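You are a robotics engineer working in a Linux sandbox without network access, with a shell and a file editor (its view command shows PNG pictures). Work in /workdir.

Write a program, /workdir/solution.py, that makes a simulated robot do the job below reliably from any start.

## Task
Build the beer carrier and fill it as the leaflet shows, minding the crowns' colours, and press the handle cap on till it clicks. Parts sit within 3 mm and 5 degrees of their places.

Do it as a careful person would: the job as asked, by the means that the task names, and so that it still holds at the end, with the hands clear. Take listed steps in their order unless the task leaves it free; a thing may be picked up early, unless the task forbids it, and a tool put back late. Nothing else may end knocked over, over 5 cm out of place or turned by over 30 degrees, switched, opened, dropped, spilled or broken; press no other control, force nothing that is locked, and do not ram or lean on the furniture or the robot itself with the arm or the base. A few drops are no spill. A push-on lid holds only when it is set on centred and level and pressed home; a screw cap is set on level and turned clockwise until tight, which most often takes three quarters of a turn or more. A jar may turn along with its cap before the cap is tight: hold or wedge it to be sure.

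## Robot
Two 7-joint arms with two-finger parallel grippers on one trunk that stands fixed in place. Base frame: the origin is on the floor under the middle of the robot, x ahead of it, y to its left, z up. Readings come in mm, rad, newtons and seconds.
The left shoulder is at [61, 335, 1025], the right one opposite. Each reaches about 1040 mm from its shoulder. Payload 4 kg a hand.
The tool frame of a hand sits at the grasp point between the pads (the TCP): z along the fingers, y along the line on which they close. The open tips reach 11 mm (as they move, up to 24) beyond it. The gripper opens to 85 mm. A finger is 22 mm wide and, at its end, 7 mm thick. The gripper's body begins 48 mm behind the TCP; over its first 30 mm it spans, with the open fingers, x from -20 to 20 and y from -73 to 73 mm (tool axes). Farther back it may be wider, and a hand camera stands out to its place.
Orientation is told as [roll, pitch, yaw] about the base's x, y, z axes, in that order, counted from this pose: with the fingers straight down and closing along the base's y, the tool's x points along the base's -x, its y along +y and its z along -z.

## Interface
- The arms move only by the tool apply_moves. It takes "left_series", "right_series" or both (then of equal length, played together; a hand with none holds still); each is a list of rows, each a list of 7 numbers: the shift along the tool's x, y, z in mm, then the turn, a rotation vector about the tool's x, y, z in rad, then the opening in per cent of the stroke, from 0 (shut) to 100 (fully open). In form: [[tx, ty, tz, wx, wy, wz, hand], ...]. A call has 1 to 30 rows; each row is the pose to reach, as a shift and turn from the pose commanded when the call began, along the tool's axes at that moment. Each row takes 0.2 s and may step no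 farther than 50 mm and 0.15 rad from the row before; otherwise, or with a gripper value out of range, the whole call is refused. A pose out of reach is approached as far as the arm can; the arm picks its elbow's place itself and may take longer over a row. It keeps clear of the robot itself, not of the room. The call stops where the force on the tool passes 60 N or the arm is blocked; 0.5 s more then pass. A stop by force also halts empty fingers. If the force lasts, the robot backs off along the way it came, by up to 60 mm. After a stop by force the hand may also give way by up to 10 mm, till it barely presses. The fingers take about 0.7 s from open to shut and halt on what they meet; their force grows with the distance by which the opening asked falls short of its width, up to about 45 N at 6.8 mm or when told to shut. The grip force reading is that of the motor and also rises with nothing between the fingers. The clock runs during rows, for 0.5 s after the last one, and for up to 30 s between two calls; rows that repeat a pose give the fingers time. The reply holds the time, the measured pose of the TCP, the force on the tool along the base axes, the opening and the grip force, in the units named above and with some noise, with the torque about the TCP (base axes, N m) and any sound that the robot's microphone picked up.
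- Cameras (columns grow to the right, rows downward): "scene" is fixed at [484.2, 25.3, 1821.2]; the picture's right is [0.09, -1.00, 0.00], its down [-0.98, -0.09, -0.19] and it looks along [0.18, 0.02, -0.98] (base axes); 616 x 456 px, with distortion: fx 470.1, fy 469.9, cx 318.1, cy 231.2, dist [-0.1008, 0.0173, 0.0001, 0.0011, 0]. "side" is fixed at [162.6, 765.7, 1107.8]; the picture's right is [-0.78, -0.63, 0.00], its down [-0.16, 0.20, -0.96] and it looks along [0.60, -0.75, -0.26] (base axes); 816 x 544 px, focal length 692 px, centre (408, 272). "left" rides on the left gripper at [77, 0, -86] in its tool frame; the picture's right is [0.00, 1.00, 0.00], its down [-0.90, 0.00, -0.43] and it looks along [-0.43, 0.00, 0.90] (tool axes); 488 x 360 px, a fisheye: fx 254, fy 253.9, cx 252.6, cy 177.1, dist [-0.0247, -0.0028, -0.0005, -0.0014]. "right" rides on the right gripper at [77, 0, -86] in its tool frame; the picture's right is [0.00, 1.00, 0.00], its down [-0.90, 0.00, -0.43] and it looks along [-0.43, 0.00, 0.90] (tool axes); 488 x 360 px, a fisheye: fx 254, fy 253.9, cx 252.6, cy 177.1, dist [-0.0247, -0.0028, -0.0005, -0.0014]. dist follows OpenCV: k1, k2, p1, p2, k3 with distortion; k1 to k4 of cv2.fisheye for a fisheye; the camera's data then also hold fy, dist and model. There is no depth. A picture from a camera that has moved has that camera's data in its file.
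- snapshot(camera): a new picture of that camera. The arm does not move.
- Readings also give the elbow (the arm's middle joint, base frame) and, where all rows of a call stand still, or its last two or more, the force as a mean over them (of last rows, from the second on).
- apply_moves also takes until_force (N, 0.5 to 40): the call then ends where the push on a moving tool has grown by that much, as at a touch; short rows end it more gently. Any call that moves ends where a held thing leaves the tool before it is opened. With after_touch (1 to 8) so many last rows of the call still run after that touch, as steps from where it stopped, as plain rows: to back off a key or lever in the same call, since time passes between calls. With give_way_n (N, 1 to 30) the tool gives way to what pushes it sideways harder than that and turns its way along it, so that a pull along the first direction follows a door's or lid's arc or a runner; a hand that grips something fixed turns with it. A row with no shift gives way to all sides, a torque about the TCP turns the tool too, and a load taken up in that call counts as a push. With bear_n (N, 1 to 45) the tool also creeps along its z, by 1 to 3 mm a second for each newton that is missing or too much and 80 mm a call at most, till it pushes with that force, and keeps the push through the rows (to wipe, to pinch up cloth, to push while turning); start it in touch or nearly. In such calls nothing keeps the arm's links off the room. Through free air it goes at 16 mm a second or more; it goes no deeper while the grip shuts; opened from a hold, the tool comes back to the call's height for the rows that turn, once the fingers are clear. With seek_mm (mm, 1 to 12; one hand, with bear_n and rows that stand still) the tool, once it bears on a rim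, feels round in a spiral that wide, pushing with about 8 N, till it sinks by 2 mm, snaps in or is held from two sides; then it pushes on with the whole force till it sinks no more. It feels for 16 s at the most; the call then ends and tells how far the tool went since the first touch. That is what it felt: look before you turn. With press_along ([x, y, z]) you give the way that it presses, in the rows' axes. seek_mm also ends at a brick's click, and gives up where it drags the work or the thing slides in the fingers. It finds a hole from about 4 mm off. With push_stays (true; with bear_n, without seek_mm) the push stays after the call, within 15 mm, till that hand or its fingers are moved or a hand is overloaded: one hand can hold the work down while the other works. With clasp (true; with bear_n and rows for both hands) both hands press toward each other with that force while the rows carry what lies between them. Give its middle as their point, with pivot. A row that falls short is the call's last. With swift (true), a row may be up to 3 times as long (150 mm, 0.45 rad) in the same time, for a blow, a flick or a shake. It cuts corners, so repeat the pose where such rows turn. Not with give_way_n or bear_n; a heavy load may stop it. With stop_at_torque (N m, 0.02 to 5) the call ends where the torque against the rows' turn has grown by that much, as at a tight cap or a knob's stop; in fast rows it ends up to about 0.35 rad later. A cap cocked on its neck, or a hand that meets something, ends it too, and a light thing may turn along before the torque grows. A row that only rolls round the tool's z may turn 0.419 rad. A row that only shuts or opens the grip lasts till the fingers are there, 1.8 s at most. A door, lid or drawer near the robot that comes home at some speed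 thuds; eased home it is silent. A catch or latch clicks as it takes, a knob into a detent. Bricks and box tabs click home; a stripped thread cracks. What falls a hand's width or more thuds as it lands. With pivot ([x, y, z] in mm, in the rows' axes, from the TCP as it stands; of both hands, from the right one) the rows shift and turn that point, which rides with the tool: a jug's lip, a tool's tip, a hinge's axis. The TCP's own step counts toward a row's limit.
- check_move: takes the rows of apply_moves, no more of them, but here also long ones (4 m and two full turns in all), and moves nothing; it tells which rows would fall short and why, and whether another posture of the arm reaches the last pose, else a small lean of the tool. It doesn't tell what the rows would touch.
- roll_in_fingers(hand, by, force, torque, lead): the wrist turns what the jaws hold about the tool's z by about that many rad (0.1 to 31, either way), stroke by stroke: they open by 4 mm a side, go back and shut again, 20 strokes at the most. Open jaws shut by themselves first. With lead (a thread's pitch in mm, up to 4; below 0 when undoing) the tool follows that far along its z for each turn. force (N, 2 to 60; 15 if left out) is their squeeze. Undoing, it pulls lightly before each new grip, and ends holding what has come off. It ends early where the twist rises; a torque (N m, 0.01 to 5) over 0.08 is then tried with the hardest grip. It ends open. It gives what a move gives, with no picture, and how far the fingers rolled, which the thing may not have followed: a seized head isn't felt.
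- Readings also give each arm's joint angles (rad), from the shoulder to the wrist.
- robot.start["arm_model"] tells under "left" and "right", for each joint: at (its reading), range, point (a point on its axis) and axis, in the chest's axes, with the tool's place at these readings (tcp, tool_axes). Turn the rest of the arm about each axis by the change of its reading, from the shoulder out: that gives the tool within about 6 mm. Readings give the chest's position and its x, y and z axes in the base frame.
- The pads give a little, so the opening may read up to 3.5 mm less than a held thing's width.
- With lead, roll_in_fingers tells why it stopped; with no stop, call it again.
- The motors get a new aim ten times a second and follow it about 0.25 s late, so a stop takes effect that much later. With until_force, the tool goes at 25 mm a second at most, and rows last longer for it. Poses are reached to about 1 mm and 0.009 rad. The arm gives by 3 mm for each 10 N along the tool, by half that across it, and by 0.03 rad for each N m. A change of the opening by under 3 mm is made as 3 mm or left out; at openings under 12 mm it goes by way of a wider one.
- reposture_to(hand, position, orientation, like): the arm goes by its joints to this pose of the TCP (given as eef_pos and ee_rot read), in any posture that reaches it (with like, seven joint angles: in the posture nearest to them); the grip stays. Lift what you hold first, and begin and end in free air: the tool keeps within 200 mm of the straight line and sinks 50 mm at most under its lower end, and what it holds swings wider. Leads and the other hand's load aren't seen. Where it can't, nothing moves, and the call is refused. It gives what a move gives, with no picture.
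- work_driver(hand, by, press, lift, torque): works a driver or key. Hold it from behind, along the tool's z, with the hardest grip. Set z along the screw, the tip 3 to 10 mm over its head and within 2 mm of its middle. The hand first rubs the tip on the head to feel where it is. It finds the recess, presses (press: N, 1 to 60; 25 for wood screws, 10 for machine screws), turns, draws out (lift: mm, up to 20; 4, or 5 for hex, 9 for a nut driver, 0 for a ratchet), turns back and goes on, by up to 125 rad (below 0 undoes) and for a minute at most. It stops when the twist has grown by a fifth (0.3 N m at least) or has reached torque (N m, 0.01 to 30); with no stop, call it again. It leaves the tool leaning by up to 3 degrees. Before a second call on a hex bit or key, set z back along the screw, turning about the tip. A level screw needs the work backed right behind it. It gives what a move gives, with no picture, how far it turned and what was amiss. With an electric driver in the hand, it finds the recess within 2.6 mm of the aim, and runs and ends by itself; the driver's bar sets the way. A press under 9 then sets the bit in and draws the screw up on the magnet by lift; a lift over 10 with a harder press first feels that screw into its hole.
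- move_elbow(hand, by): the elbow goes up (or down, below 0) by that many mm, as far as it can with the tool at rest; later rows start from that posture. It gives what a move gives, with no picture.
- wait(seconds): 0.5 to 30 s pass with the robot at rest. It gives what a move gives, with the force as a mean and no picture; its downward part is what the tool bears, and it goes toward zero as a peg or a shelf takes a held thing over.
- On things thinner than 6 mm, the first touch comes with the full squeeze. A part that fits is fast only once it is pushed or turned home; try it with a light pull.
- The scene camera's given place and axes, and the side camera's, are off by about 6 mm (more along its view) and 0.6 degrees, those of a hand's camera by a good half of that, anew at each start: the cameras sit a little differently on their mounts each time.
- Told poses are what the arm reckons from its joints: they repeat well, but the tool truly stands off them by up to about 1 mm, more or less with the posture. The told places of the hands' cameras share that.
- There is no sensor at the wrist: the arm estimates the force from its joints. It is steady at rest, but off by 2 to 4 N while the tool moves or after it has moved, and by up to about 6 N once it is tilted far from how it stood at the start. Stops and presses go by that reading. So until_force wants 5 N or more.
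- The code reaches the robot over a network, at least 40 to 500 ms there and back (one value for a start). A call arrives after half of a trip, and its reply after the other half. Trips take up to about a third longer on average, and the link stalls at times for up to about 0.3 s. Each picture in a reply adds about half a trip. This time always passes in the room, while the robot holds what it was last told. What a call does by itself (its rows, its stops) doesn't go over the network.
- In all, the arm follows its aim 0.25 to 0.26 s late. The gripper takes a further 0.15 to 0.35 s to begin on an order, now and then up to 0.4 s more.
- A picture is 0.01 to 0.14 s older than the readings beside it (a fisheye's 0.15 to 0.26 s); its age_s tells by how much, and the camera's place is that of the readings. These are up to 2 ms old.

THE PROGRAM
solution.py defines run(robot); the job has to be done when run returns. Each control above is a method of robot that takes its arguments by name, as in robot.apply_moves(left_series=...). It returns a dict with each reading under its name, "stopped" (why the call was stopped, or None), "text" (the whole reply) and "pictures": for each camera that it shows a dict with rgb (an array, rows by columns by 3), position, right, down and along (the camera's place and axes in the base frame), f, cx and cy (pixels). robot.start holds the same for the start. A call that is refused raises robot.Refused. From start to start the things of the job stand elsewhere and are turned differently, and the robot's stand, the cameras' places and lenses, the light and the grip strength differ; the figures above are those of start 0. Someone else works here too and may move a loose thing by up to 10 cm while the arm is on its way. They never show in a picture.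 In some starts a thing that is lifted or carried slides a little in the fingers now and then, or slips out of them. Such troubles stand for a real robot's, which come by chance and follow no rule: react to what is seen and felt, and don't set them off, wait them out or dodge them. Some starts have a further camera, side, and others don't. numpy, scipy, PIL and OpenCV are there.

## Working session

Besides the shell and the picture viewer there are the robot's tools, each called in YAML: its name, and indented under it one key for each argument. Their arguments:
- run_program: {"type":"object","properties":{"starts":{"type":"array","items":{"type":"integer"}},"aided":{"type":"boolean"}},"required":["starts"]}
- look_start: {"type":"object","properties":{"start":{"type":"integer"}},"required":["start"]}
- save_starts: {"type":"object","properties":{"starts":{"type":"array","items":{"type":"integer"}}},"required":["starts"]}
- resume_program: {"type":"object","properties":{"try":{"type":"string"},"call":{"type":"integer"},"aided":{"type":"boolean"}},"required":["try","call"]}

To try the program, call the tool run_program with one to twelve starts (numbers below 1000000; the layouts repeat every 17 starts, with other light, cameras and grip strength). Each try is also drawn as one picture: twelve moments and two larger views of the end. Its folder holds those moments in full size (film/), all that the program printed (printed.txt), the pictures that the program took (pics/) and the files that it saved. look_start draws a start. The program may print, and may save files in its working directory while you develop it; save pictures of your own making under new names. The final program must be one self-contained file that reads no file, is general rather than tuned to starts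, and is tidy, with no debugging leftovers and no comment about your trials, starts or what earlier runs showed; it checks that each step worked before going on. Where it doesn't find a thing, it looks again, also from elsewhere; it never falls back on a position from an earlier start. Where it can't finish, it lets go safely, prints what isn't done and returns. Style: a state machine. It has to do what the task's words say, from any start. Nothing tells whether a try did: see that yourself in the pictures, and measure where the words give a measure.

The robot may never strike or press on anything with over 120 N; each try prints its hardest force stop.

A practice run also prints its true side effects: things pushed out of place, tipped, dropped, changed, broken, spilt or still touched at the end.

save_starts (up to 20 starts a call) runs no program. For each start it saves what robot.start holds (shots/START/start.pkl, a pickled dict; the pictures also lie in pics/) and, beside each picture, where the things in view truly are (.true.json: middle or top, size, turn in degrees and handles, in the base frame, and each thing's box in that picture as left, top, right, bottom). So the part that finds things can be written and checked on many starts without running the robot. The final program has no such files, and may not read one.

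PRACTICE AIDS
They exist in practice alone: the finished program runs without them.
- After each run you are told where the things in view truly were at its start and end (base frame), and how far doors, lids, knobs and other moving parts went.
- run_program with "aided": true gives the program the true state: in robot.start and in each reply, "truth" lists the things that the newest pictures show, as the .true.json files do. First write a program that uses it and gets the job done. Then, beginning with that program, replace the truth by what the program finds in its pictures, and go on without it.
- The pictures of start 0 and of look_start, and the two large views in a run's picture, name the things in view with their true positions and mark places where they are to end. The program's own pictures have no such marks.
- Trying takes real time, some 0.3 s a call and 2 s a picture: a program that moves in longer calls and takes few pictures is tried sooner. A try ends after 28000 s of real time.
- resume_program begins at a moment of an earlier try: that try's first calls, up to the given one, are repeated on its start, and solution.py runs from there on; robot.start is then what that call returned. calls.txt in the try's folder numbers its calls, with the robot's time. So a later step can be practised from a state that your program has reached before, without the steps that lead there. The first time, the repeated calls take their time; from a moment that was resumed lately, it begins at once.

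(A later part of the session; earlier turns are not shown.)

```bash
cd /workdir; cat dev/p3_*.py dev/p4_*.py
```

```text
# ----------------------------------------------------------------------------
# The kit's parts and the gripper
# ----------------------------------------------------------------------------

TABLE_Z = 740.0
PANEL_Y, RAIL_X, CROSS_Y, BOARD_Z, HANDLE_Z = 101.2, 67.1, 33.1, 40.0, 222.0
TENON_X, PEG_Y, FLOOR_TOP = 36.0, 112.5, 24.0
TRAY_TOP = 8.7
LOOSE = (20, 20, 0.3, 0.001, 0.001, 0.2)
RACK_ROWS = (119.4, 77.3, 35.3, -3.7, -42.8, -81.8, -120.7)
PEG_ROWS, PEG_COLUMN = (105.3, 53.0, 0.8, -51.5), -68.3


def floor_solid():
    """The floor in the carrier's frame: x away from the robot, y to its left."""
    quarter = [(63, 96.5), (51, 96.5), (51, 128), (49, 132), (23, 132), (21, 128), (21, 96.5)]
    half = [(x, -y) for x, y in reversed(quarter)] + quarter
    holes = [rectangle(x - 6.6, x + 6.6, y - 6.5, y + 6.5) for x in (TENON_X, -TENON_X) for y in (PEG_Y, -PEG_Y)]
    return Solid([Prism(mirrored(half), 15, FLOOR_TOP, holes=holes), block(-50, 50, -85, 85, 0, 15)],
                 crisp=lambda x, y, z: (np.abs(y) < 128) & (z > 14.5))


def panel_solid():
    crown = [(25 * math.cos(a), HANDLE_Z + 25 * math.sin(a)) for a in np.radians(np.linspace(12.5, 90, 8))[:-1]]
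    slot = [(RAIL_X + 3.5, 100), (RAIL_X + 3.5, 70), (RAIL_X - 3.5, 70), (RAIL_X - 3.5, 100)]
    half = [(85, 0), (85, 100)] + slot + [(52, 100)] + crown + [(0, HANDLE_Z + 25)]
    holes = [rectangle(x - 15.5, x + 15.5, 14.5, 24.5) for x in (TENON_X, -TENON_X)]
    return Solid([Prism(mirrored(half), -4.5, 4.5, ALONG_Y, holes + [circle(9.5, 0, HANDLE_Z)])])


def board_solid(length, from_below, from_above, gap_below=7.2):
    border = [(-length / 2, 0)]
    for x in from_below:
        border += [(x - gap_below / 2, 0), (x - gap_below / 2, 30), (x + gap_below / 2, 30), (x + gap_below / 2, 0)]
    border += [(length / 2, 0), (length / 2, 60)]
    for x in reversed(from_above):
        border += [(x + 3.9, 60), (x + 3.6, 30), (x - 3.6, 30), (x - 3.9, 60)]
    return Solid([Prism(border + [(-length / 2, 60)], -3, 3, ALONG_Y)])


def tray_solid(length, holders):
    """A base with pairs of holder strips, each given by middle, length, half gap and height."""
    strips = [block(x - long / 2, x + long / 2, y + side * gap, y + side * (gap + 5.5), 8, 8 + height)
              for x, y, long, gap, height in holders for side in (1, -1)]
    return Solid([block(-length / 2, length / 2, -135, 135, 0, 8)] + strips, 6.0, crisp=lambda x, y, z: (z > 7) & (z < 9) & (
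        np.maximum(np.abs(x) / length * 2, np.abs(y) / 135) > 0.99))


def linkage(gap):
    """How far the fingertips have come forward at an opening, and where the outer knuckle is (y, z)."""
    across = 37 - (85.4 - gap) / 2
    ahead = math.sqrt(57.5 ** 2 - across ** 2) - 44
    swing = math.atan2(44 + ahead, across) - math.atan2(44, 37) - 0.117
    return ahead, np.array([30.6 + 31.7 * math.cos(swing), -83.5 + 31.7 * math.sin(swing)])


@functools.lru_cache(maxsize=None)
def gripper_solid(gap, pad=2.5):
    """What the hand hides from a camera, in tool axes, at an opening and grown by pad."""
    (z, knuckle), y = linkage(gap), gap / 2
    tip = rectangle(y - pad, y + 7.5 + pad, z - 27, z + 11 + pad)
    link = [(y - pad, z - 26 + pad), (y + 14 + pad, z - 23 + pad), (y + 31 + pad, z - 36 + pad),
            (knuckle[0] + 8 + pad, knuckle[1]), (knuckle[0], -92), (4, -92), (6 - pad, -72), (y - pad, z - 37)]
    prisms = [block(-20 - pad, 20 + pad, -38, 38, -100, -63 + pad), block(-60, -30, -25, 25, -128, -78),
              Prism(circle(40, corners=12), -150, -98), Prism(circle(48, corners=12), -350, -150)]
    for side in (1, -1):
        prisms.append(Prism([(side * u, v) for u, v in tip], -11 - pad, 11 + pad, ALONG_X))
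        prisms.append(Prism([(side * u, v) for u, v in link], -19.5 - pad, 19.5 + pad, ALONG_X))
    return Solid(prisms)


@functools.lru_cache(maxsize=None)
def gripper_balls(gap):
    """Balls (centre and radius, tool axes) that cover the hand and the wrist at an opening."""
    (z, knuckle), y = linkage(gap), gap / 2
    finger = [(x, y + 3.7, z + 7.3 - 7.5 * i, 3.9) for x in (-7.5, 0, 7.5) for i in range(5)]
    finger += [(x, y + u, z - v, 6) for x in (-8, 0, 8) for u, v in ((7, 31), (16, 35), (25, 40))]
    for share in (0.25, 0.5, 0.75, 1.0):
        u, v = np.array([y + 25, z - 40]) * (1 - share) + knuckle * share
        finger += [(x, u, v, 7.5) for x in (-12, 0, 12)]
    finger += [(x, y + 7 + (6 - y) * share, z - 33 - (44 + z) * share, 7) for x in (-13, 13) for share in (0.15, 0.4, 0.65)]
    half = finger + [(0, 22, -83, 21), (0, 42, -85, 16), (-46, 11, -92, 16), (-46, 11, -114, 16),
                     (64, 26, -154, 25)]
    middle = [(0, 0, -82, 21), (0, 0, -130, 42), (80, 0, -99, 22), (52, 0, -116, 12), (60, 0, -154, 26)]
    middle += [(0, 0, -165 - 30 * i, 48) for i in range(5)]
    return np.array(half + [(x, -u, v, r) for x, u, v, r in half] + middle, float)


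FINGER_HULL = np.array([(0, y, z, 26) for y in (-48, -16, 16, 48) for z in (-50, -25, 0)], float)
FLOOR = floor_solid()
PANEL = panel_solid()
RAIL = board_solid(244, (-PANEL_Y, PANEL_Y), (-CROSS_Y, CROSS_Y), 10.2)
CROSS_DIVIDER = board_solid(164, (-RAIL_X, RAIL_X), (0,))
LONG_DIVIDER = board_solid(191, (-CROSS_Y, CROSS_Y), ())
PEG = Solid([Prism(mirrored([(6, 0), (6, 19), (11, 19), (11, 47)]), -6, 6, ALONG_Y)], crisp=lambda x, y, z: z > 2)
BOTTLE = Solid([Turned([(0, 0), (27.4, 0), (27.4, 104), (20.3, 122), (12.7, 141), (12.7, 162), (14.5, 162),
                        (14.1, 170), (0, 170)])], 8.0)
HANDLE = Solid([Turned([(0, -22), (11, -22), (15, -18), (15, 0), (9, 0), (9, 227.5), (6.5, 231), (0, 231)], ALONG_X)])
CAP = Solid([Turned([(0, 18), (9.5, 18), (10.2, 0), (15, 0), (15, 18.7), (11.4, 22.3), (0, 22.3)])])
RACK = tray_solid(300, [(0, y, long, gap, 14) for y, long, gap in
                        zip(RACK_ROWS, (126, 126, 135, 135, 115, 100, 100), (4.8, 4.8, 3.3, 3.3, 3.3, 3.3, 3.3))])
MAT = tray_solid(310, [(PEG_COLUMN, y, 26, 6.9, 16) for y in PEG_ROWS])
TABLE = Solid([block(330, 1280, -590, 660, 690, TABLE_Z), block(-200, 1000, -1200, -590, 0, 930)])
LEAFLET = Solid([Prism([(0, 0), (180, 0), (135, 275)], -260, 260, ALONG_Y)])
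# ----------------------------------------------------------------------------
# Fitting solids to the edges in pictures
# ----------------------------------------------------------------------------

PROFILE_STEP = 0.5


def visible_edges(view, thing, scenery):
    """The thing's edge samples that the view shows, and which of them are on its outline."""
    rows, eye = thing.solid.edges, view.pose[:3, 3]
    sight = unit(apply(inverse(thing.pose), eye) - rows[:, :3])
    faces = np.c_[(sight * rows[:, 6:9]).sum(1), (sight * rows[:, 9:12]).sum(1)] > 0
    outline = faces[:, 0] != faces[:, 1]
    seen = outline | (faces[:, 0] & (rows[:, 12] > 0))
    rows, outline, sight = rows[seen], outline[seen], sight[seen]
    seen = view.shows(view.project(apply(thing.pose, rows[:, :3])))
    lifted = apply(thing.pose, rows[:, :3] + 0.15 * (rows[:, 6:9] + rows[:, 9:12]) + 0.3 * sight)
    for other in [thing] + [t for t in scenery if t is not thing]:
        if seen.any():
            seen[seen] = ~other.blocks(lifted[seen], eye)
    return rows[seen], outline[seen]


class EdgeMatch:
    """The visible edge samples of one thing in one view, with the picture's contrast across them."""

    def __init__(self, view, thing, scenery):
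        self.view, self.thing = view, thing
        rows, outline = visible_edges(view, thing, view.hands + scenery)
        pixels = view.project(apply(thing.pose, rows[:, :3]))
        along = view.project(apply(thing.pose, rows[:, :3] + 0.5 * rows[:, 3:6])) - pixels
        keep = np.linalg.norm(along, axis=1) > 0.06
        along = unit(along)
        normal = np.c_[-along[:, 1], along[:, 0]]
        keep &= ~self.crowded(pixels, along, normal, outline)
        self.local, self.pixels, self.along, self.normal = rows[keep, :3], pixels[keep], along[keep], normal[keep]
        self.outline, self.count = outline[keep], int(keep.sum())

    @staticmethod
    def crowded(pixels, along, normal, outline):
        """Samples so close beside a parallel edge that the two blur into one."""
        across = np.abs(normal @ pixels.T - (normal * pixels).sum(1)[:, None])
        beside = (np.abs(along @ pixels.T - (along * pixels).sum(1)[:, None]) < 4) & (np.abs(along @ along.T) > 0.95)
        differs = outline[None] != outline[:, None]
        return (beside & (across < 2.5) & (across > 0.6) & (differs | (across > 1.2))).any(1)

    def read_profiles(self, reach):
        """Edges are placed in linear light, where blur does not shift them, and rated as they look."""
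        self.steps = np.arange(-reach, reach + 0.01, PROFILE_STEP)
        wide = np.arange(-reach - 1, reach + 1.01, PROFILE_STEP)
        line = self.pixels[:, None] + wide[:, None] * self.normal[:, None]
        light = np.maximum(sum(self.view.light(line + s * self.along[:, None]) for s in (-1.2, 0, 1.2)) / 3, 0)
        colour = 255 * light ** (1 / GAMMA)
        size, look = (np.linalg.norm(c[:, 4:] - c[:, :-4] + c[:, 3:-1] - c[:, 1:-3], axis=-1) / 3
                      for c in (light, colour))
        look = look * np.sqrt(130 / (colour[:, 2:-2].mean(-1) + 30))
        nearby = cv2.dilate(look.astype(np.float32), np.ones((1, 11), np.uint8))[:, 1:-1]
        before, here, after, look = size[:, :-2], size[:, 1:-1], size[:, 2:], look[:, 1:-1]
        peak = (here >= before) & (here > after) & (look > 3.0) & (look > 0.4 * nearby)
        bend = np.minimum(before - 2 * here + after, -1e-9)
        self.places = self.steps[1:-1] + PROFILE_STEP * np.clip((before - after) / (2 * bend), -0.5, 0.5)
        self.strength = peak * look ** 2 / (look ** 2 + 9.0 ** 2)
        return self

    def slopes(self):
        """Normal offsets at the present poses, and their change with the thing's and the camera's pose."""
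        to_camera = inverse(self.view.pose) @ self.thing.pose
        local = apply(to_camera, self.local)
        pixels = self.view.pixels(local)
        moved = self.view.pixels(local[:, None] + 0.05 * np.eye(3))
        by_camera = ((moved - pixels[:, None]) * self.normal[:, None]).sum(-1) / 0.05
        by_thing = by_camera @ to_camera[:3, :3]
        return (((pixels - self.pixels) * self.normal).sum(1),
                np.c_[by_thing, np.cross(self.local, by_thing)],
                -np.c_[by_camera, np.cross(local, by_camera)])

    def nearest(self, offsets, width):
        """For each sample the miss to the likeliest edge near the offset, and that edge's weight."""
        miss = self.places - offsets[:, None]
        weight = self.strength * np.exp(-0.5 * (miss / width) ** 2)
        best = weight.argmax(1)[:, None]
        return np.take_along_axis(miss, best, 1)[:, 0], np.take_along_axis(weight, best, 1)[:, 0]

    def evidence(self, width):
        """How much each place on the profiles looks like an edge, above that profile's average."""
        span = int(3 * width / PROFILE_STEP)
        padded = np.pad(self.strength, ((0, 0), (span + 1, span + 1))).astype(np.float32)
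        spread = np.max([math.exp(-0.5 * ((i - span) * PROFILE_STEP / width) ** 2) * padded[:, i:i + len(self.steps)]
                         for i in range(2 * span + 1)], 0)
        return spread - spread.mean(1, keepdims=True)


def matches_of(views, things, scenery):
    found = [EdgeMatch(view, thing, scenery) for view in views for thing in things]
    return [match for match in found if match.count >= 4]


def search(views, thing, scenery, spans, width=1.3):
    """Move the thing with its riders to the best of a grid of poses; spans are half ranges at its pivot."""
    spans, frame = np.asarray(spans, float), thing.pose @ thing.pivot
    matches = matches_of(views, thing.family, scenery)
    if not matches:
        return
    speeds = [m.slopes()[1] @ carried_over(inverse(frame) @ m.thing.pose) * spans for m in matches]
    sizes = np.abs(np.vstack(speeds))
    reach = float(np.clip(np.ceil(np.percentile(sizes.sum(1), 90)) + 3, 5, 60))
    counts = np.ceil(np.percentile(sizes, 90, axis=0) / (1.2 * width))
    while np.prod(2 * counts + 1) > 12000:
        counts, width = np.ceil(counts * 0.8 - 0.2), width / 0.8
    axes = [np.linspace(-1, 1, 2 * int(n) + 1) if n else np.zeros(1) for n in counts]
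    grid = np.stack(np.meshgrid(*axes, indexing="ij"), -1).reshape(-1, 6).astype(np.float32)
    score, stride = np.zeros(len(grid), np.float32), math.ceil(len(sizes) / 900)
    for match, speed in zip(matches, speeds):
        table = np.pad(match.read_profiles(reach).evidence(width)[::stride], ((0, 0), (1, 1)))
        index = grid @ (speed[::stride].T / PROFILE_STEP).astype(np.float32) + (reach / PROFILE_STEP + 1.5)
        score += table[np.arange(len(table)), np.clip(index.astype(np.int32), 0, table.shape[1] - 1)].sum(1)
    score -= 0.03 * score.max() * (grid ** 2).sum(1)
    thing.move_to(frame @ nudge(grid[score.argmax()] * spans) @ inverse(thing.pivot))


def sweep(views, thing, stances, corners, step=6.0, keep=5):
    """The likeliest poses of a thing and its riders: each stance is tried all over a level rectangle."""
    before, peaks = thing.pose, []
    low, high = np.array(corners, float)
    tiles = np.maximum(np.round((high - low) / 130), 1)
    size = (high - low) / tiles
    shifts = np.stack(np.meshgrid(*[np.arange(-s / 2, s / 2, step) for s in size], [0.0]), -1).reshape(-1, 3)
    for tile in itertools.product(*[range(int(n)) for n in tiles]):
        middle = shift(*(low + (np.array(tile) + 0.5) * size))
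        for stance in stances:
            thing.move_to(middle @ stance)
            score = sum(outline_scores(view, thing.family, shifts) for view in views)
            for _ in range(2):
                best = score.argmax()
                peaks.append((score[best], shift(*shifts[best]) @ thing.pose))
                score[np.linalg.norm(shifts - shifts[best], axis=1) < 15] = -np.inf
    thing.move_to(before)
    chosen = []
    for _, place in sorted(peaks, key=lambda peak: -peak[0]):
        gaps = [offset(place, other) for other in chosen]
        if len(chosen) < keep and all(np.linalg.norm(g[:3]) > 12 or np.linalg.norm(g[3:]) > 0.2 for g in gaps):
            chosen.append(place)
    return chosen


def outline_scores(view, things, shifts):
    """How well the things' outlines lie on edges of the view, for each shift."""
    points, ahead = [np.zeros((0, 3))], [np.zeros((0, 3))]
    for thing in things:
        rows, outline = visible_edges(view, thing, things)
        points.append(apply(thing.pose, rows[outline, :3]))
        ahead.append(apply(thing.pose, rows[outline, :3] + rows[outline, 3:6]))
    points, ahead = np.vstack(points), np.vstack(ahead)
    stride = max(1, math.ceil(len(points) / 130))
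    points, ahead = points[::stride], ahead[::stride]
    along = view.project(ahead) - view.project(points)
    bins = np.round(np.arctan2(along[:, 1], along[:, 0]) * 8 / np.pi).astype(int) % 8
    pixels = view.project(points + shifts[:, None])
    inside = view.shows(pixels)
    columns, rows = np.moveaxis(np.round(pixels).astype(int) * inside[..., None], -1, 0)
    return stride * (view.ridges[bins, rows, columns] * inside).sum(1)


def refine(views, things, scenery, mounts=None, widths=(2.0, 1.2, 0.8), view_play=(0.4, 0.0015)):
    """Least-squares fit of the things, each within its play, and of the views to the edges.

    With mounts (by camera name), these are fitted as well."""
    names = sorted({view.name for view in views}) if mounts is not None else []
    slots = {key: 6 * i + np.arange(6) for i, key in enumerate(list(things) + list(views) + names)}
    slack = {view: np.zeros(6) for view in views}
    for view in views:
        view.pose = view.told @ view.mount

    def observe(slopes, miss, weight):
        index = np.concatenate([slots[key] for key in slopes])
        matrix = np.hstack(list(slopes.values()))
        normal[np.ix_(index, index)] += (matrix.T * weight) @ matrix
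        right[index] += (matrix.T * weight) @ miss

    for width in widths:
        matches = [match.read_profiles(math.ceil(2 * width + 2)) for match in matches_of(views, things, scenery)]
        for _ in range(3):
            normal, right = np.zeros((6 * len(slots),) * 2), np.zeros(6 * len(slots))
            for thing in things:
                slopes = {thing: carried_over(thing.pivot)}
                if thing.anchor in slots:
                    slopes[thing.anchor] = -carried_over(thing.seat @ thing.pivot)
                observe(slopes, offset(thing.pose @ thing.pivot, thing.expected @ thing.pivot),
                        1 / np.maximum(thing.play, 1e-4) ** 2)
            for view in views:
                observe({view: np.eye(6)}, -slack[view], 1 / np.repeat(view_play, 3) ** 2)
            for name in names:
                observe({name: np.eye(6)}, offset(mounts[name], np.eye(4)), 1 / np.repeat((3.0, 0.006), 3) ** 2)
            for match in matches:
                offsets, by_thing, by_camera = match.slopes()
                miss, weight = match.nearest(offsets, width)
                slopes = {match.thing: by_thing, match.view: by_camera, **({match.view.name: by_camera} if names else {})}
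                observe(slopes, miss, weight / 1.0 ** 2)
            step = np.linalg.solve(normal, right)
            for thing in things:
                thing.pose = thing.pose @ nudge(step[slots[thing]])
            for name in names:
                mounts[name] = mounts[name] @ nudge(step[slots[name]])
            for view in views:
                slack[view] += step[slots[view]]
                view.mount = mounts[view.name] if names else view.mount
                view.pose = view.told @ view.mount @ nudge(slack[view])


def agreement(views, things, scenery):
    """The share of the things' visible outline that lies on edges in the pictures, and its length."""
    weights = [m.read_profiles(4).nearest(np.zeros(m.count), 0.9)[1][m.outline] for m in matches_of(views, things, scenery)]
    weights = np.concatenate(weights + [np.zeros(0)])
    return (float(np.mean(weights > 0.25)) if len(weights) else 0.0), len(weights)
```

```bash
cd /workdir; cat dev/p5_*.py dev/p6_*.py
```

```text
# ----------------------------------------------------------------------------
# Arms: kinematics, clearance and moves
# ----------------------------------------------------------------------------

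class Trouble(Exception):
    """A step did not work as it should; it may be tried again."""


class Slipped(Trouble):
    """The thing in the hand has left it."""


class NoWay(Trouble):
    """An arm finds no clear way to where it is wanted."""


def euler_rotation(axis, angles):
    return Rotation.from_euler(axis, np.reshape(angles, (-1, 1))).as_matrix()


class Kinematics:
    """The seven-joint arm; every method takes many postures or poses at once."""

    def __init__(self, start, hand):
        model, chest = start["arm_model"][hand], np.array(start["chest position"])
        self.home, self.limits = np.array(model["at"]), np.array(model["range"])
        self.points, self.axes = np.array(model["point"]) + chest, unit(np.array(model["axis"]))
        self.tool = pose(np.array(model["tcp"]) + chest,
                         Rotation.from_matrix(np.array(model["tool_axes"]).T).as_matrix())
        self.cross = np.cross(self.axes[:, None], np.eye(3)).transpose(0, 2, 1)
        tool, points, axes = (a[0] for a in self.forward(np.zeros((1, 7))))
        self.senses = np.sign(axes[:, 1] + axes[:, 2])
        self.shoulder, self.stretched = points[1], tool[:3, :3]
        self.upper, self.fore, self.hand = np.diff([points[1, 2], points[3, 2], points[5, 2], tool[2, 3]])

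    def forward(self, postures):
        """Tool poses, and a point on each joint's axis with that axis."""
        count = len(postures)
        rotation, origin = np.tile(np.eye(3), (count, 1, 1)), np.zeros((count, 3))
        points, axes = np.empty((count, 7, 3)), np.empty((count, 7, 3))
        for i in range(7):
            points[:, i], axes[:, i] = rotation @ self.points[i] + origin, rotation @ self.axes[i]
            angle = (postures[:, i] - self.home[i])[:, None, None]
            k = self.cross[i]
            rotation = rotation @ (np.eye(3) + np.sin(angle) * k + (1 - np.cos(angle)) * (k @ k))
            origin = points[:, i] - rotation @ self.points[i]
        tools = np.tile(np.eye(4), (count, 1, 1))
        tools[:, :3, :3], tools[:, :3, 3] = rotation @ self.tool[:3, :3], rotation @ self.tool[:3, 3] + origin
        return tools, points, axes

    def reach(self, postures, goal, rounds=3):
        """Move the joints as little as it takes to the goal, as the arm itself does; also tells success."""
        for done in range(rounds + 1):
            tools, points, axes = self.forward(postures)
            turns = Rotation.from_matrix(goal[:3, :3] @ tools[:, :3, :3].transpose(0, 2, 1)).as_rotvec()
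            miss = np.c_[(goal[:3, 3] - tools[:, :3, 3]) / 300, turns]
            if done < rounds:
                slopes = np.concatenate([np.cross(axes, tools[:, None, :3, 3] - points) / 300, axes], 2)
                gram = slopes.transpose(0, 2, 1) @ slopes + 2e-4 * np.eye(6)
                postures = postures + (slopes @ np.linalg.solve(gram, miss[..., None]))[..., 0]
        inside = ((postures > self.limits[:, 0] + 0.06) & (postures < self.limits[:, 1] - 0.06)).all(1)
        return postures, inside & (np.linalg.norm(miss, axis=1) < 0.004)

    def spans(self, goal):
        """Whether the wrist lies within the arm's span for this tool pose."""
        return 200 < np.linalg.norm(goal[:3, 3] - self.hand * goal[:3, 2] - self.shoulder) < self.upper + self.fore - 14

    def postures(self, goal):
        """Postures for a tool pose with the elbow on the upper side, the easiest first, and their strain."""
        if not self.spans(goal):
            return np.zeros((0, 7)), np.zeros(0)
        wrist = goal[:3, 3] - self.hand * goal[:3, 2]
        span = np.linalg.norm(wrist - self.shoulder)
        way = (wrist - self.shoulder) / span
        along = (span ** 2 + self.upper ** 2 - self.fore ** 2) / (2 * span)
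        above = unit(UP - way[2] * way)
        swivel = np.radians([0, 15, -15, 30, -30, 45, -45, 65, -65])
        upper = along * way + math.sqrt(self.upper ** 2 - along ** 2) * (
            np.cos(swivel)[:, None] * above + np.sin(swivel)[:, None] * np.cross(way, above))
        q = np.zeros((len(swivel), 7))
        ahead = np.where(upper @ (way * [1, 1, 0]) < 0, -1, 1)
        q[:, 0] = np.arctan2(ahead * upper[:, 1], ahead * upper[:, 0])
        q[:, 1] = ahead * np.arccos(upper[:, 2] / self.upper)
        frame = euler_rotation("z", q[:, 0]) @ euler_rotation("y", q[:, 1])
        fore = np.einsum("nij,ni->nj", frame, (span * way - upper) / self.fore)
        q[:, 2], q[:, 3] = np.arctan2(fore[:, 1], fore[:, 0]), np.arccos(np.clip(fore[:, 2], -1, 1))
        frame = frame @ euler_rotation("z", q[:, 2]) @ euler_rotation("y", q[:, 3])
        rest = frame.transpose(0, 2, 1) @ goal[:3, :3] @ self.stretched.T
        q[:, 4] = np.arctan2(rest[:, 1, 2], rest[:, 0, 2])
        q[:, 5] = np.arccos(np.clip(rest[:, 2, 2], -1, 1))
        q[:, 6] = np.arctan2(rest[:, 2, 1], -rest[:, 2, 0])
        q = np.vstack([q, q * [1, 1, 1, 1, 1, -1, 1] + [0, 0, 0, 0, np.pi, 0, np.pi]])
        q, reached = self.reach(wrap(q * self.senses, 2 * np.pi), goal)
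        room = np.minimum(q - self.limits[:, 0], self.limits[:, 1] - q)
        strain = (np.tile(swivel, 2) ** 2 + 0.08 * q[:, 4] ** 2 + 0.3 * q[:, 2] ** 2
                  + 8 * (np.maximum(0.45 - room, 0) ** 2).sum(1)
                  + 10 * (np.maximum([0.7, 0.4] - np.abs(q[:, [3, 5]]), 0) ** 2).sum(1))
        order = [i for i in np.argsort(strain) if reached[i]]
        return q[order], strain[order]


def between(a, b, share):
    return a @ nudge(offset(a, b) * share)


def stations(poses, step):
    """Poses along the straight ways through the given ones, without the first."""
    found = []
    for a, b in zip(poses, poses[1:]):
        way = offset(a, b)
        turn_step = np.clip(step / 150, 0.02, 0.12)
        count = max(1, math.ceil(np.linalg.norm(way[:3]) / step), math.ceil(np.linalg.norm(way[3:]) / turn_step))
        found += [a @ nudge(way * (i + 1) / count) for i in range(count)]
    return found


def placed(balls, poses):
    """The balls (rows of centre and radius) at each of the poses."""
    poses = np.asarray(poses)
    centres = balls[:, :3] @ poses[:, :3, :3].transpose(0, 2, 1) + poses[:, None, :3, 3]
    return np.c_[centres.reshape(-1, 3), np.tile(balls[:, 3], len(poses))]


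def crowding(things, balls):
    """The least gap between things and balls (rows of centre and radius), told up to 30 mm."""
    return min([thing.clearance(balls) for thing in things] + [30.0])


class Arm:
    """One arm of the rig with its hand, and what that holds."""

    def __init__(self, rig, name, side):
        self.rig, self.name, self.side = rig, name, side
        self.kinematics = Kinematics(rig.reading, name)
        self.opening = min(100.0, self.gap / 0.85)
        self.aim = self.tool
        self.hand = Thing(name + " hand", gripper_solid(round(self.gap)), self.tool)
        self.held, self.width = None, 0.0

    @property
    def tool(self):
        axes = Rotation.from_euler("xyz", self.rig.reading[self.name + "_ee_rot"]).as_matrix() @ TOOL_AT_REST
        return pose(self.rig.reading[self.name + "_eef_pos"], axes)

    @property
    def posture(self):
        return np.array(self.rig.reading[self.name + "_joint angles"], float)

    @property
    def gap(self):
        return self.rig.reading[self.name + "_finger_gap"]

    @property
    def force(self):
        return np.array(self.rig.reading[self.name + "_wrist_force"], float)

    @property
    def other(self):
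        return self.rig.left if self is self.rig.right else self.rig.right

    # -- clearance --

    def balls(self, postures, gap=None, tools=None):
        """Balls that cover the hand and the arm in each posture."""
        reckoned, joints, _ = self.kinematics.forward(postures)
        tools = reckoned if tools is None else tools
        balls = [placed(gripper_balls(round(self.gap if gap is None else gap)), tools)]
        shares = np.linspace(0, 1, 9)[:, None, None]
        for a, b in ((5, 3), (3, 1)):
            centres = joints[:, a] * (1 - shares) + joints[:, b] * shares
            radii = np.broadcast_to(np.where(shares == 0, 66.0, 56.0), centres.shape[:2] + (1,))
            balls.append(np.concatenate([centres, radii], 2).reshape(-1, 4))
        return np.vstack(balls)

    def obstacles(self, spare=()):
        carried = self.hand.family
        return [thing for thing in self.rig.things if thing not in carried and thing not in spare]

    def apart(self, balls):
        """The least gap between the balls and the other arm, less a margin."""
        theirs = self.other.balls(self.other.posture[None])
        theirs = np.vstack([theirs[theirs[:, 3] > 12], placed(FINGER_HULL, [self.other.tool])])
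        near = ((balls[:, :3] > theirs[:, :3].min(0) - 160) & (balls[:, :3] < theirs[:, :3].max(0) + 160)).all(1)
        if not near.any():
            return 30.0
        return (cdist(balls[near, :3], theirs[:, :3]) - balls[near, 3:] - theirs[:, 3]).min() - 10

    def clearance(self, postures):
        """The least gap that the arm and its load leave in these postures."""
        balls = self.balls(postures)
        if self.held is not None:
            tools = self.kinematics.forward(postures)[0] @ inverse(self.tool)
            balls = np.vstack([balls, placed(self.held.solid.skin, tools @ self.held.pose)])
        return min(crowding(self.obstacles(), balls), self.apart(balls))

    def follow(self, posture, tools):
        """The postures that take the tool through the poses by small steps; None if it can't."""
        path = [posture[None]]
        for tool in tools[1:]:
            following, reached = self.kinematics.reach(path[-1], tool, 2)
            if not reached[0] or np.abs(following - path[-1]).max() > 0.3:
                return None
            path.append(following)
        return np.vstack(path)

    def options(self, ways, gap=None, spare=(), margin=2.0, alone=False, near=None):
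        """Yield cost, index and first posture of each way (a cost and poses to pass) that is clear, best first."""
        things, near = self.obstacles(spare), self.posture if near is None else near
        hand = gripper_balls(round(self.gap if gap is None else gap))
        ranked, paths = [], {}
        for index, (cost, poses) in enumerate(ways):
            if all(self.kinematics.spans(t) for t in poses):
                paths[index] = np.array([poses[0]] + stations(poses, 12.0))
                room = crowding(things, placed(hand, paths[index]))
                if room >= margin:
                    cost += 1.5 / (room - margin + 1)
                    ranked += [(cost + strain + 0.25 * np.abs(posture - near).max(), index, posture)
                               for posture, strain in zip(*self.kinematics.postures(poses[0]))]
        for cost, index, posture in sorted(ranked, key=lambda entry: entry[0]):
            postures = self.follow(posture, paths[index])
            if postures is not None:
                balls = self.balls(postures, gap, paths[index])
                if crowding(things, balls) >= margin and (alone or self.apart(balls) >= margin):
                    yield cost, index, posture

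    def route(self, goal, margin=12.0):
        """Postures that lead to the goal posture by moves of the joints, or None."""
        ends = [self.posture, goal]
        levels = [min(margin, self.clearance(q[None]) - 1.5) for q in ends]
        if self.passable(*ends, *levels, margin):
            return goal[None]
        nodes = np.array(ends + [q for q in self.detours(*ends) if self.clearance(q[None]) > margin])
        places = self.kinematics.forward(nodes)[0][:, :3, 3]
        lengths = cdist(nodes, nodes, "chebyshev") + cdist(places, places) / 500 + 0.35
        lengths[0, 1] = np.inf
        checked = set()
        for _ in range(400):
            total, before = dijkstra(lengths, indices=0, return_predecessors=True)
            if not np.isfinite(total[1]):
                break
            chain = [1]
            while chain[0] != 0:
                chain.insert(0, before[chain[0]])
            for a, b in sorted(zip(chain, chain[1:]), key=min):
                first, last = (levels[i] if i < 2 else margin for i in (a, b))
                if (a, b) not in checked and not self.passable(nodes[a], nodes[b], first, last, margin):
                    lengths[a, b] = np.inf
                    break
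                checked.add((a, b))
            else:
                return nodes[chain[1:]]
        return None

    def detours(self, first, last):
        """Postures above, behind and between two others."""
        ends = self.kinematics.forward(np.array([first, last]))[0]
        vias = []
        for like, end in zip((first, last), ends):
            vias += [(like, shift(x, 0, z) @ end) for x, z in (
                (0, 50), (0, 115), (-20, 165), (-60, 60), (-60, 190), (-150, 240), (-140, 10), (-130, -140))]
            vias += [(like, end @ shift(z=-70)), (like, shift(z=70) @ end @ shift(z=-120))]
        for share in (0.25, 0.5, 0.75):
            like = first + share * (last - first)
            middle = self.kinematics.forward(like[None])[0][0]
            middle[:3, 3] = between(*ends, share)[:3, 3]
            if self.held is not None:
                lean = np.cross(middle[:3, :3] @ between(*ends, share)[2, :3], UP)
                middle[:3, :3] = Rotation.from_rotvec(lean).as_matrix() @ middle[:3, :3]
            vias += [(like, shift(x, 0, z) @ middle) for x, z in ((0, 30), (-60, 120), (-150, 200), (-170, 0), (-150, -90))]
        for like, via in vias:
            postures, strain = self.kinematics.postures(via)
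            if len(postures):
                yield postures[(np.abs(postures - like).sum(1) + 0.3 * strain).argmin()]

    def passable(self, a, b, first, last, margin):
        """Whether the joints may go straight from a to b; near the ends smaller gaps will do."""
        coarse = self.kinematics.forward(a + np.linspace(0, 1, 9)[:, None] * (b - a))[0]
        places = coarse[:, :3, 3]
        straight = places[0] + np.linspace(0, 1, 9)[:, None] * (places[-1] - places[0])
        if np.linalg.norm(places - straight, axis=1).max() > 150 or places[:, 2].min() < straight[:, 2].min() - 35:
            return False
        if self.held is not None:
            ups = (coarse @ self.held.seat)[:, :3, :3].transpose(0, 2, 1) @ UP
            swing = np.arccos(np.clip(ups @ ups[[0, -1]].T, -1, 1))
            if swing.sum(1).max() > swing[0, 1] + 0.45:
                return False
        length = np.linalg.norm(np.diff(places, axis=0), axis=1).sum() + 120 * np.abs(b - a).max()
        shares = np.linspace(0, 1, int(length / 14) + 3)
        path = a + shares[:, None] * (b - a)
        zones = np.where(shares * length < 45, 0, np.where((1 - shares) * length < 45, 2, 1))
        return all(self.clearance(path[zones == zone]) >= least
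                   for zone, least in ((1, margin), (0, min(first, last)), (2, last)) if (zones == zone).any())

    # -- moves --

    def travel(self, ways, gap=None, spare=(), margin=2.0):
        """Go to the beginning of the best of the ways that is clear; returns its index."""
        for _, index, posture in itertools.islice(self.options(ways, gap, spare, margin), 12):
            chain = self.route(posture)
            if chain is not None:
                goals = list(self.kinematics.forward(chain)[0][:-1]) + [ways[index][1][0]]
                if all(self.swing(goal, like) for goal, like in zip(goals, chain)):
                    return index
        raise NoWay(f"the {self.name} arm finds no clear way")

    def swing(self, goal, like):
        """Go by the joints to a pose; tells whether the robot took the order."""
        angles = Rotation.from_matrix(goal[:3, :3] @ TOOL_AT_REST).as_euler("xyz")
        try:
            self.rig.call("reposture_to", hand=self.name, position=goal[:3, 3].tolist(),
                          orientation=angles.tolist(), like=like.tolist())
        except self.rig.robot.Refused:
            return False
        arrived = np.linalg.norm(self.tool[:3, 3] - goal[:3, 3]) < 4 and not self.rig.reading["stopped"]
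        self.aim = goal if arrived else self.tool
        self.check_hold()
        if not arrived:
            raise Trouble(f"the {self.name} arm was stopped on its way")
        return True

    def rows(self, poses):
        return {self.name + "_series": [offset(self.aim, t).tolist() + [self.opening] for t in poses]}

    def line(self, *goals, step=20.0, **guard):
        """Move straight through the poses, by step mm a row; tells whether the move ran to its end."""
        ahead = stations([self.aim, *goals], step)
        while ahead:
            poses, ahead = ahead[:30], ahead[30:]
            stopped = self.rig.call("apply_moves", **self.rows(poses), **guard)["stopped"]
            self.aim = self.got_to(poses) if stopped else poses[-1]
            self.check_hold()
            if stopped:
                return False
        return True

    def got_to(self, poses):
        """The pose commanded after a stop: on the way, as far along as the tool got."""
        way = np.array([self.aim] + stations([self.aim, *poses], 0.1))
        misses = np.linalg.norm(way[:, :3, 3] - self.tool[:3, 3], axis=1)
        return way[misses.argmin()] if misses.min() < 4 else self.tool

    def open_to(self, gap):
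        if abs(gap - 0.85 * self.opening) > 0.5 or abs(gap - self.gap) > 3:
            self.opening = min(100.0, gap / 0.85)
            self.rig.call("apply_moves", **self.rows([self.aim] * 2))

    def check_hold(self):
        if self.held is not None and self.gap < self.width - 4.0:
            thing, self.held = self.held, None
            thing.rest_on(None, thing.pose, LOOSE)
            raise Slipped(f"the {thing.name} slipped out of the {self.name} hand")


class Rig:
    """The robot, its newest readings and the things that are known to be round it."""

    def __init__(self, robot):
        self.robot, self.reading = robot, robot.start
        self.arms = self.left, self.right = Arm(self, "left", 1), Arm(self, "right", -1)
        self.mounts = {"left": np.eye(4), "right": np.eye(4)}
        self.things = []
        self.at_rest = True

    def call(self, control, **arguments):
        self.reading = getattr(self.robot, control)(**arguments)
        self.at_rest = control == "wait"
        for arm in self.arms:
            arm.hand.solid = gripper_solid(round(arm.gap))
            arm.hand.move_to(arm.tool)
        return self.reading

    def rest(self):
        if not self.at_rest:
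            self.call("wait", seconds=0.5)

    def view(self, arm):
        self.rest()
        picture = self.robot.snapshot(camera=arm.name)["pictures"][arm.name]
        view = View(arm.name, picture, self.mounts[arm.name])
        view.hands = [Thing(each.hand.name, each.hand.solid, each.tool) for each in self.arms]
        return view
# ----------------------------------------------------------------------------
# How the parts are handled, and the leaflet's steps
# ----------------------------------------------------------------------------

Grip = collections.namedtuple("Grip", "cost tool width")
Kind = collections.namedtuple("Kind", "name solid symmetries grips slack lift")

HALF_TURNS = [np.eye(4), turn("z", 180)]
SPINS = [turn("z", degrees) for degrees in range(0, 360, 20)]
ROLLS = [turn("x", degrees) for degrees in range(0, 360, 12)]


def tip_reach(tilt):
    """How far the fingertips' leading corner lies ahead of the TCP, measured level."""
    return 22 * math.sin(math.radians(tilt)) + 11 * math.cos(math.radians(tilt))


def top_grips(places, height, tilts, best, width):
    return [Grip(abs(tilt - best) / 30 + 0.2 * i, hand_pose((x, 0, height), 0, tilt), width)
            for i, x in enumerate(places) for tilt in tilts]


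def peg_grips():
    """Beside a panel a peg is held by its narrow sides, leaning away; elsewhere its faces will do."""
    leaning = [Grip((tilt - 28) / 30, hand_pose((0, tip_reach(tilt) - 4.0, 49), 90, -tilt), 22) for tilt in (28, 34, 40)]
    return leaning + top_grips((0,), 51, (0, 15, 30, 45), 15, 12)


FLOORS = Kind("floor", FLOOR, HALF_TURNS, [
    Grip(abs(tilt) / 40, hand_pose((x, 117 + 0.2 * abs(tilt), 31), azimuth, tilt), 30)
    for x in (TENON_X, -TENON_X) for azimuth, tilt in ((-90, 5), (-90, 20), (-90, 35), (90, -10), (90, -30))], 20, 0)
PANELS = Kind("end panel", PANEL, HALF_TURNS, top_grips((0,), 232, (12, 20, 28, 36), 20, 9), 13, 45)
RAILS = Kind("side rail", RAIL, HALF_TURNS, top_grips((0, -12), 54, (5, 15, 25), 15, 6), 16, 75)
CROSS_DIVIDERS = Kind("cross divider", CROSS_DIVIDER, HALF_TURNS, top_grips((-30, -36), 56, (15, 25, 35), 25, 6), 16, 75)
LONG_DIVIDERS = Kind("long divider", LONG_DIVIDER, HALF_TURNS, top_grips((0, -9), 54, (0, 10, 18), 10, 6), 16, 75)
PEGS = Kind("peg", PEG, HALF_TURNS, peg_grips(), 11, 60)
BOTTLES = Kind("bottle", BOTTLE, SPINS, top_grips((0,), 167, (0, 12, 24, 36), 12, 28), 22, 35)
HANDLES = Kind("handle", HANDLE, ROLLS, [
    Grip(abs(tilt - 10) / 30, hand_pose((-3 - tip_reach(tilt), 0, 9), 0, tilt), 30) for tilt in (0, 10, 20, 30)], 14, 45)
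CAPS = Kind("cap", CAP, SPINS, top_grips((0,), 27, (0, 12), 0, 30), 16, 45)


class Part(Thing):
    """A thing that the hands move."""

    def __init__(self, kind, anchor=None, seat=np.eye(4), play=LOOSE):
        super().__init__(kind.name, kind.solid)
        self.kind, self.colour = kind, None
        self.pose = self.rest_on(anchor, seat, play).expected

    def relabel(self, symmetry):
        """Describe the same body by axes that are turned by one of its symmetries."""
        self.pose, self.seat, self.pivot = self.pose @ symmetry, self.seat @ symmetry, inverse(symmetry) @ self.pivot


class Step:
    """One part's way into the carrier: poses in the floor's frame, of which the last is its seat."""

    def __init__(self, name, kind, hands, seat, *leads, colour=None):
        self.name, self.kind, self.hands, self.colour = name, kind, hands, colour
        self.way = [lead @ seat for lead in leads] + [seat]
        self.part = None

    @property
    def seat(self):
        return self.way[-1]


def leaflet_steps():
    left, right, both = ("left",), ("right",), ("left", "right")
    ends, sides = (("right", -1), ("left", 1)), (("far", 1), ("near", -1))
    crowns = {"far": ("yellow", "black", "red"), "near": ("red", "black", "yellow")}
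    steps = [Step(f"{end} end panel", PANELS, left, shift(0, y * PANEL_Y), shift(0, 42 * y, 14), shift(0, 42 * y, 1))
             for end, y in ends]
    steps += [Step(f"{side} {end} peg", PEGS, (end,), shift(x * TENON_X, y * PEG_Y, 5), shift(0, 4 * y, 27), shift(z=23))
              for end, y in ends for side, x in sides]
    steps += [Step(f"{side} side rail", RAILS, left, upright((x * RAIL_X, 0, BOARD_Z), 90), shift(z=68))
              for side, x in sides]
    steps += [Step(f"{end} cross divider", CROSS_DIVIDERS, left, shift(0, y * CROSS_Y, BOARD_Z), shift(z=68))
              for end, y in ends]
    steps += [Step("long divider", LONG_DIVIDERS, left, upright((0, 0, BOARD_Z), 90),
                   shift(x=-75, z=72) @ turn("z", 20), shift(z=70) @ turn("z", 20), shift(z=68))]
    steps += [Step(f"{colour} bottle of the {side} row", BOTTLES, right, shift(x * RAIL_X / 2, y, FLOOR_TOP),
                   shift(x=-105 - x * RAIL_X / 2, y=-0.15 * y, z=94), shift(z=86), colour=colour)
              for side, x in sides for colour, y in zip(crowns[side], (65.9, 0, -65.9))]
    steps += [Step("handle", HANDLES, left, upright((0, PANEL_Y + 4.6, HANDLE_Z), -90), shift(y=243))]
    steps += [Step("handle cap", CAPS, right, shift(0, -PANEL_Y - 5.3, HANDLE_Z) @ turn("x", 90), shift(y=-30))]
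    return steps
```

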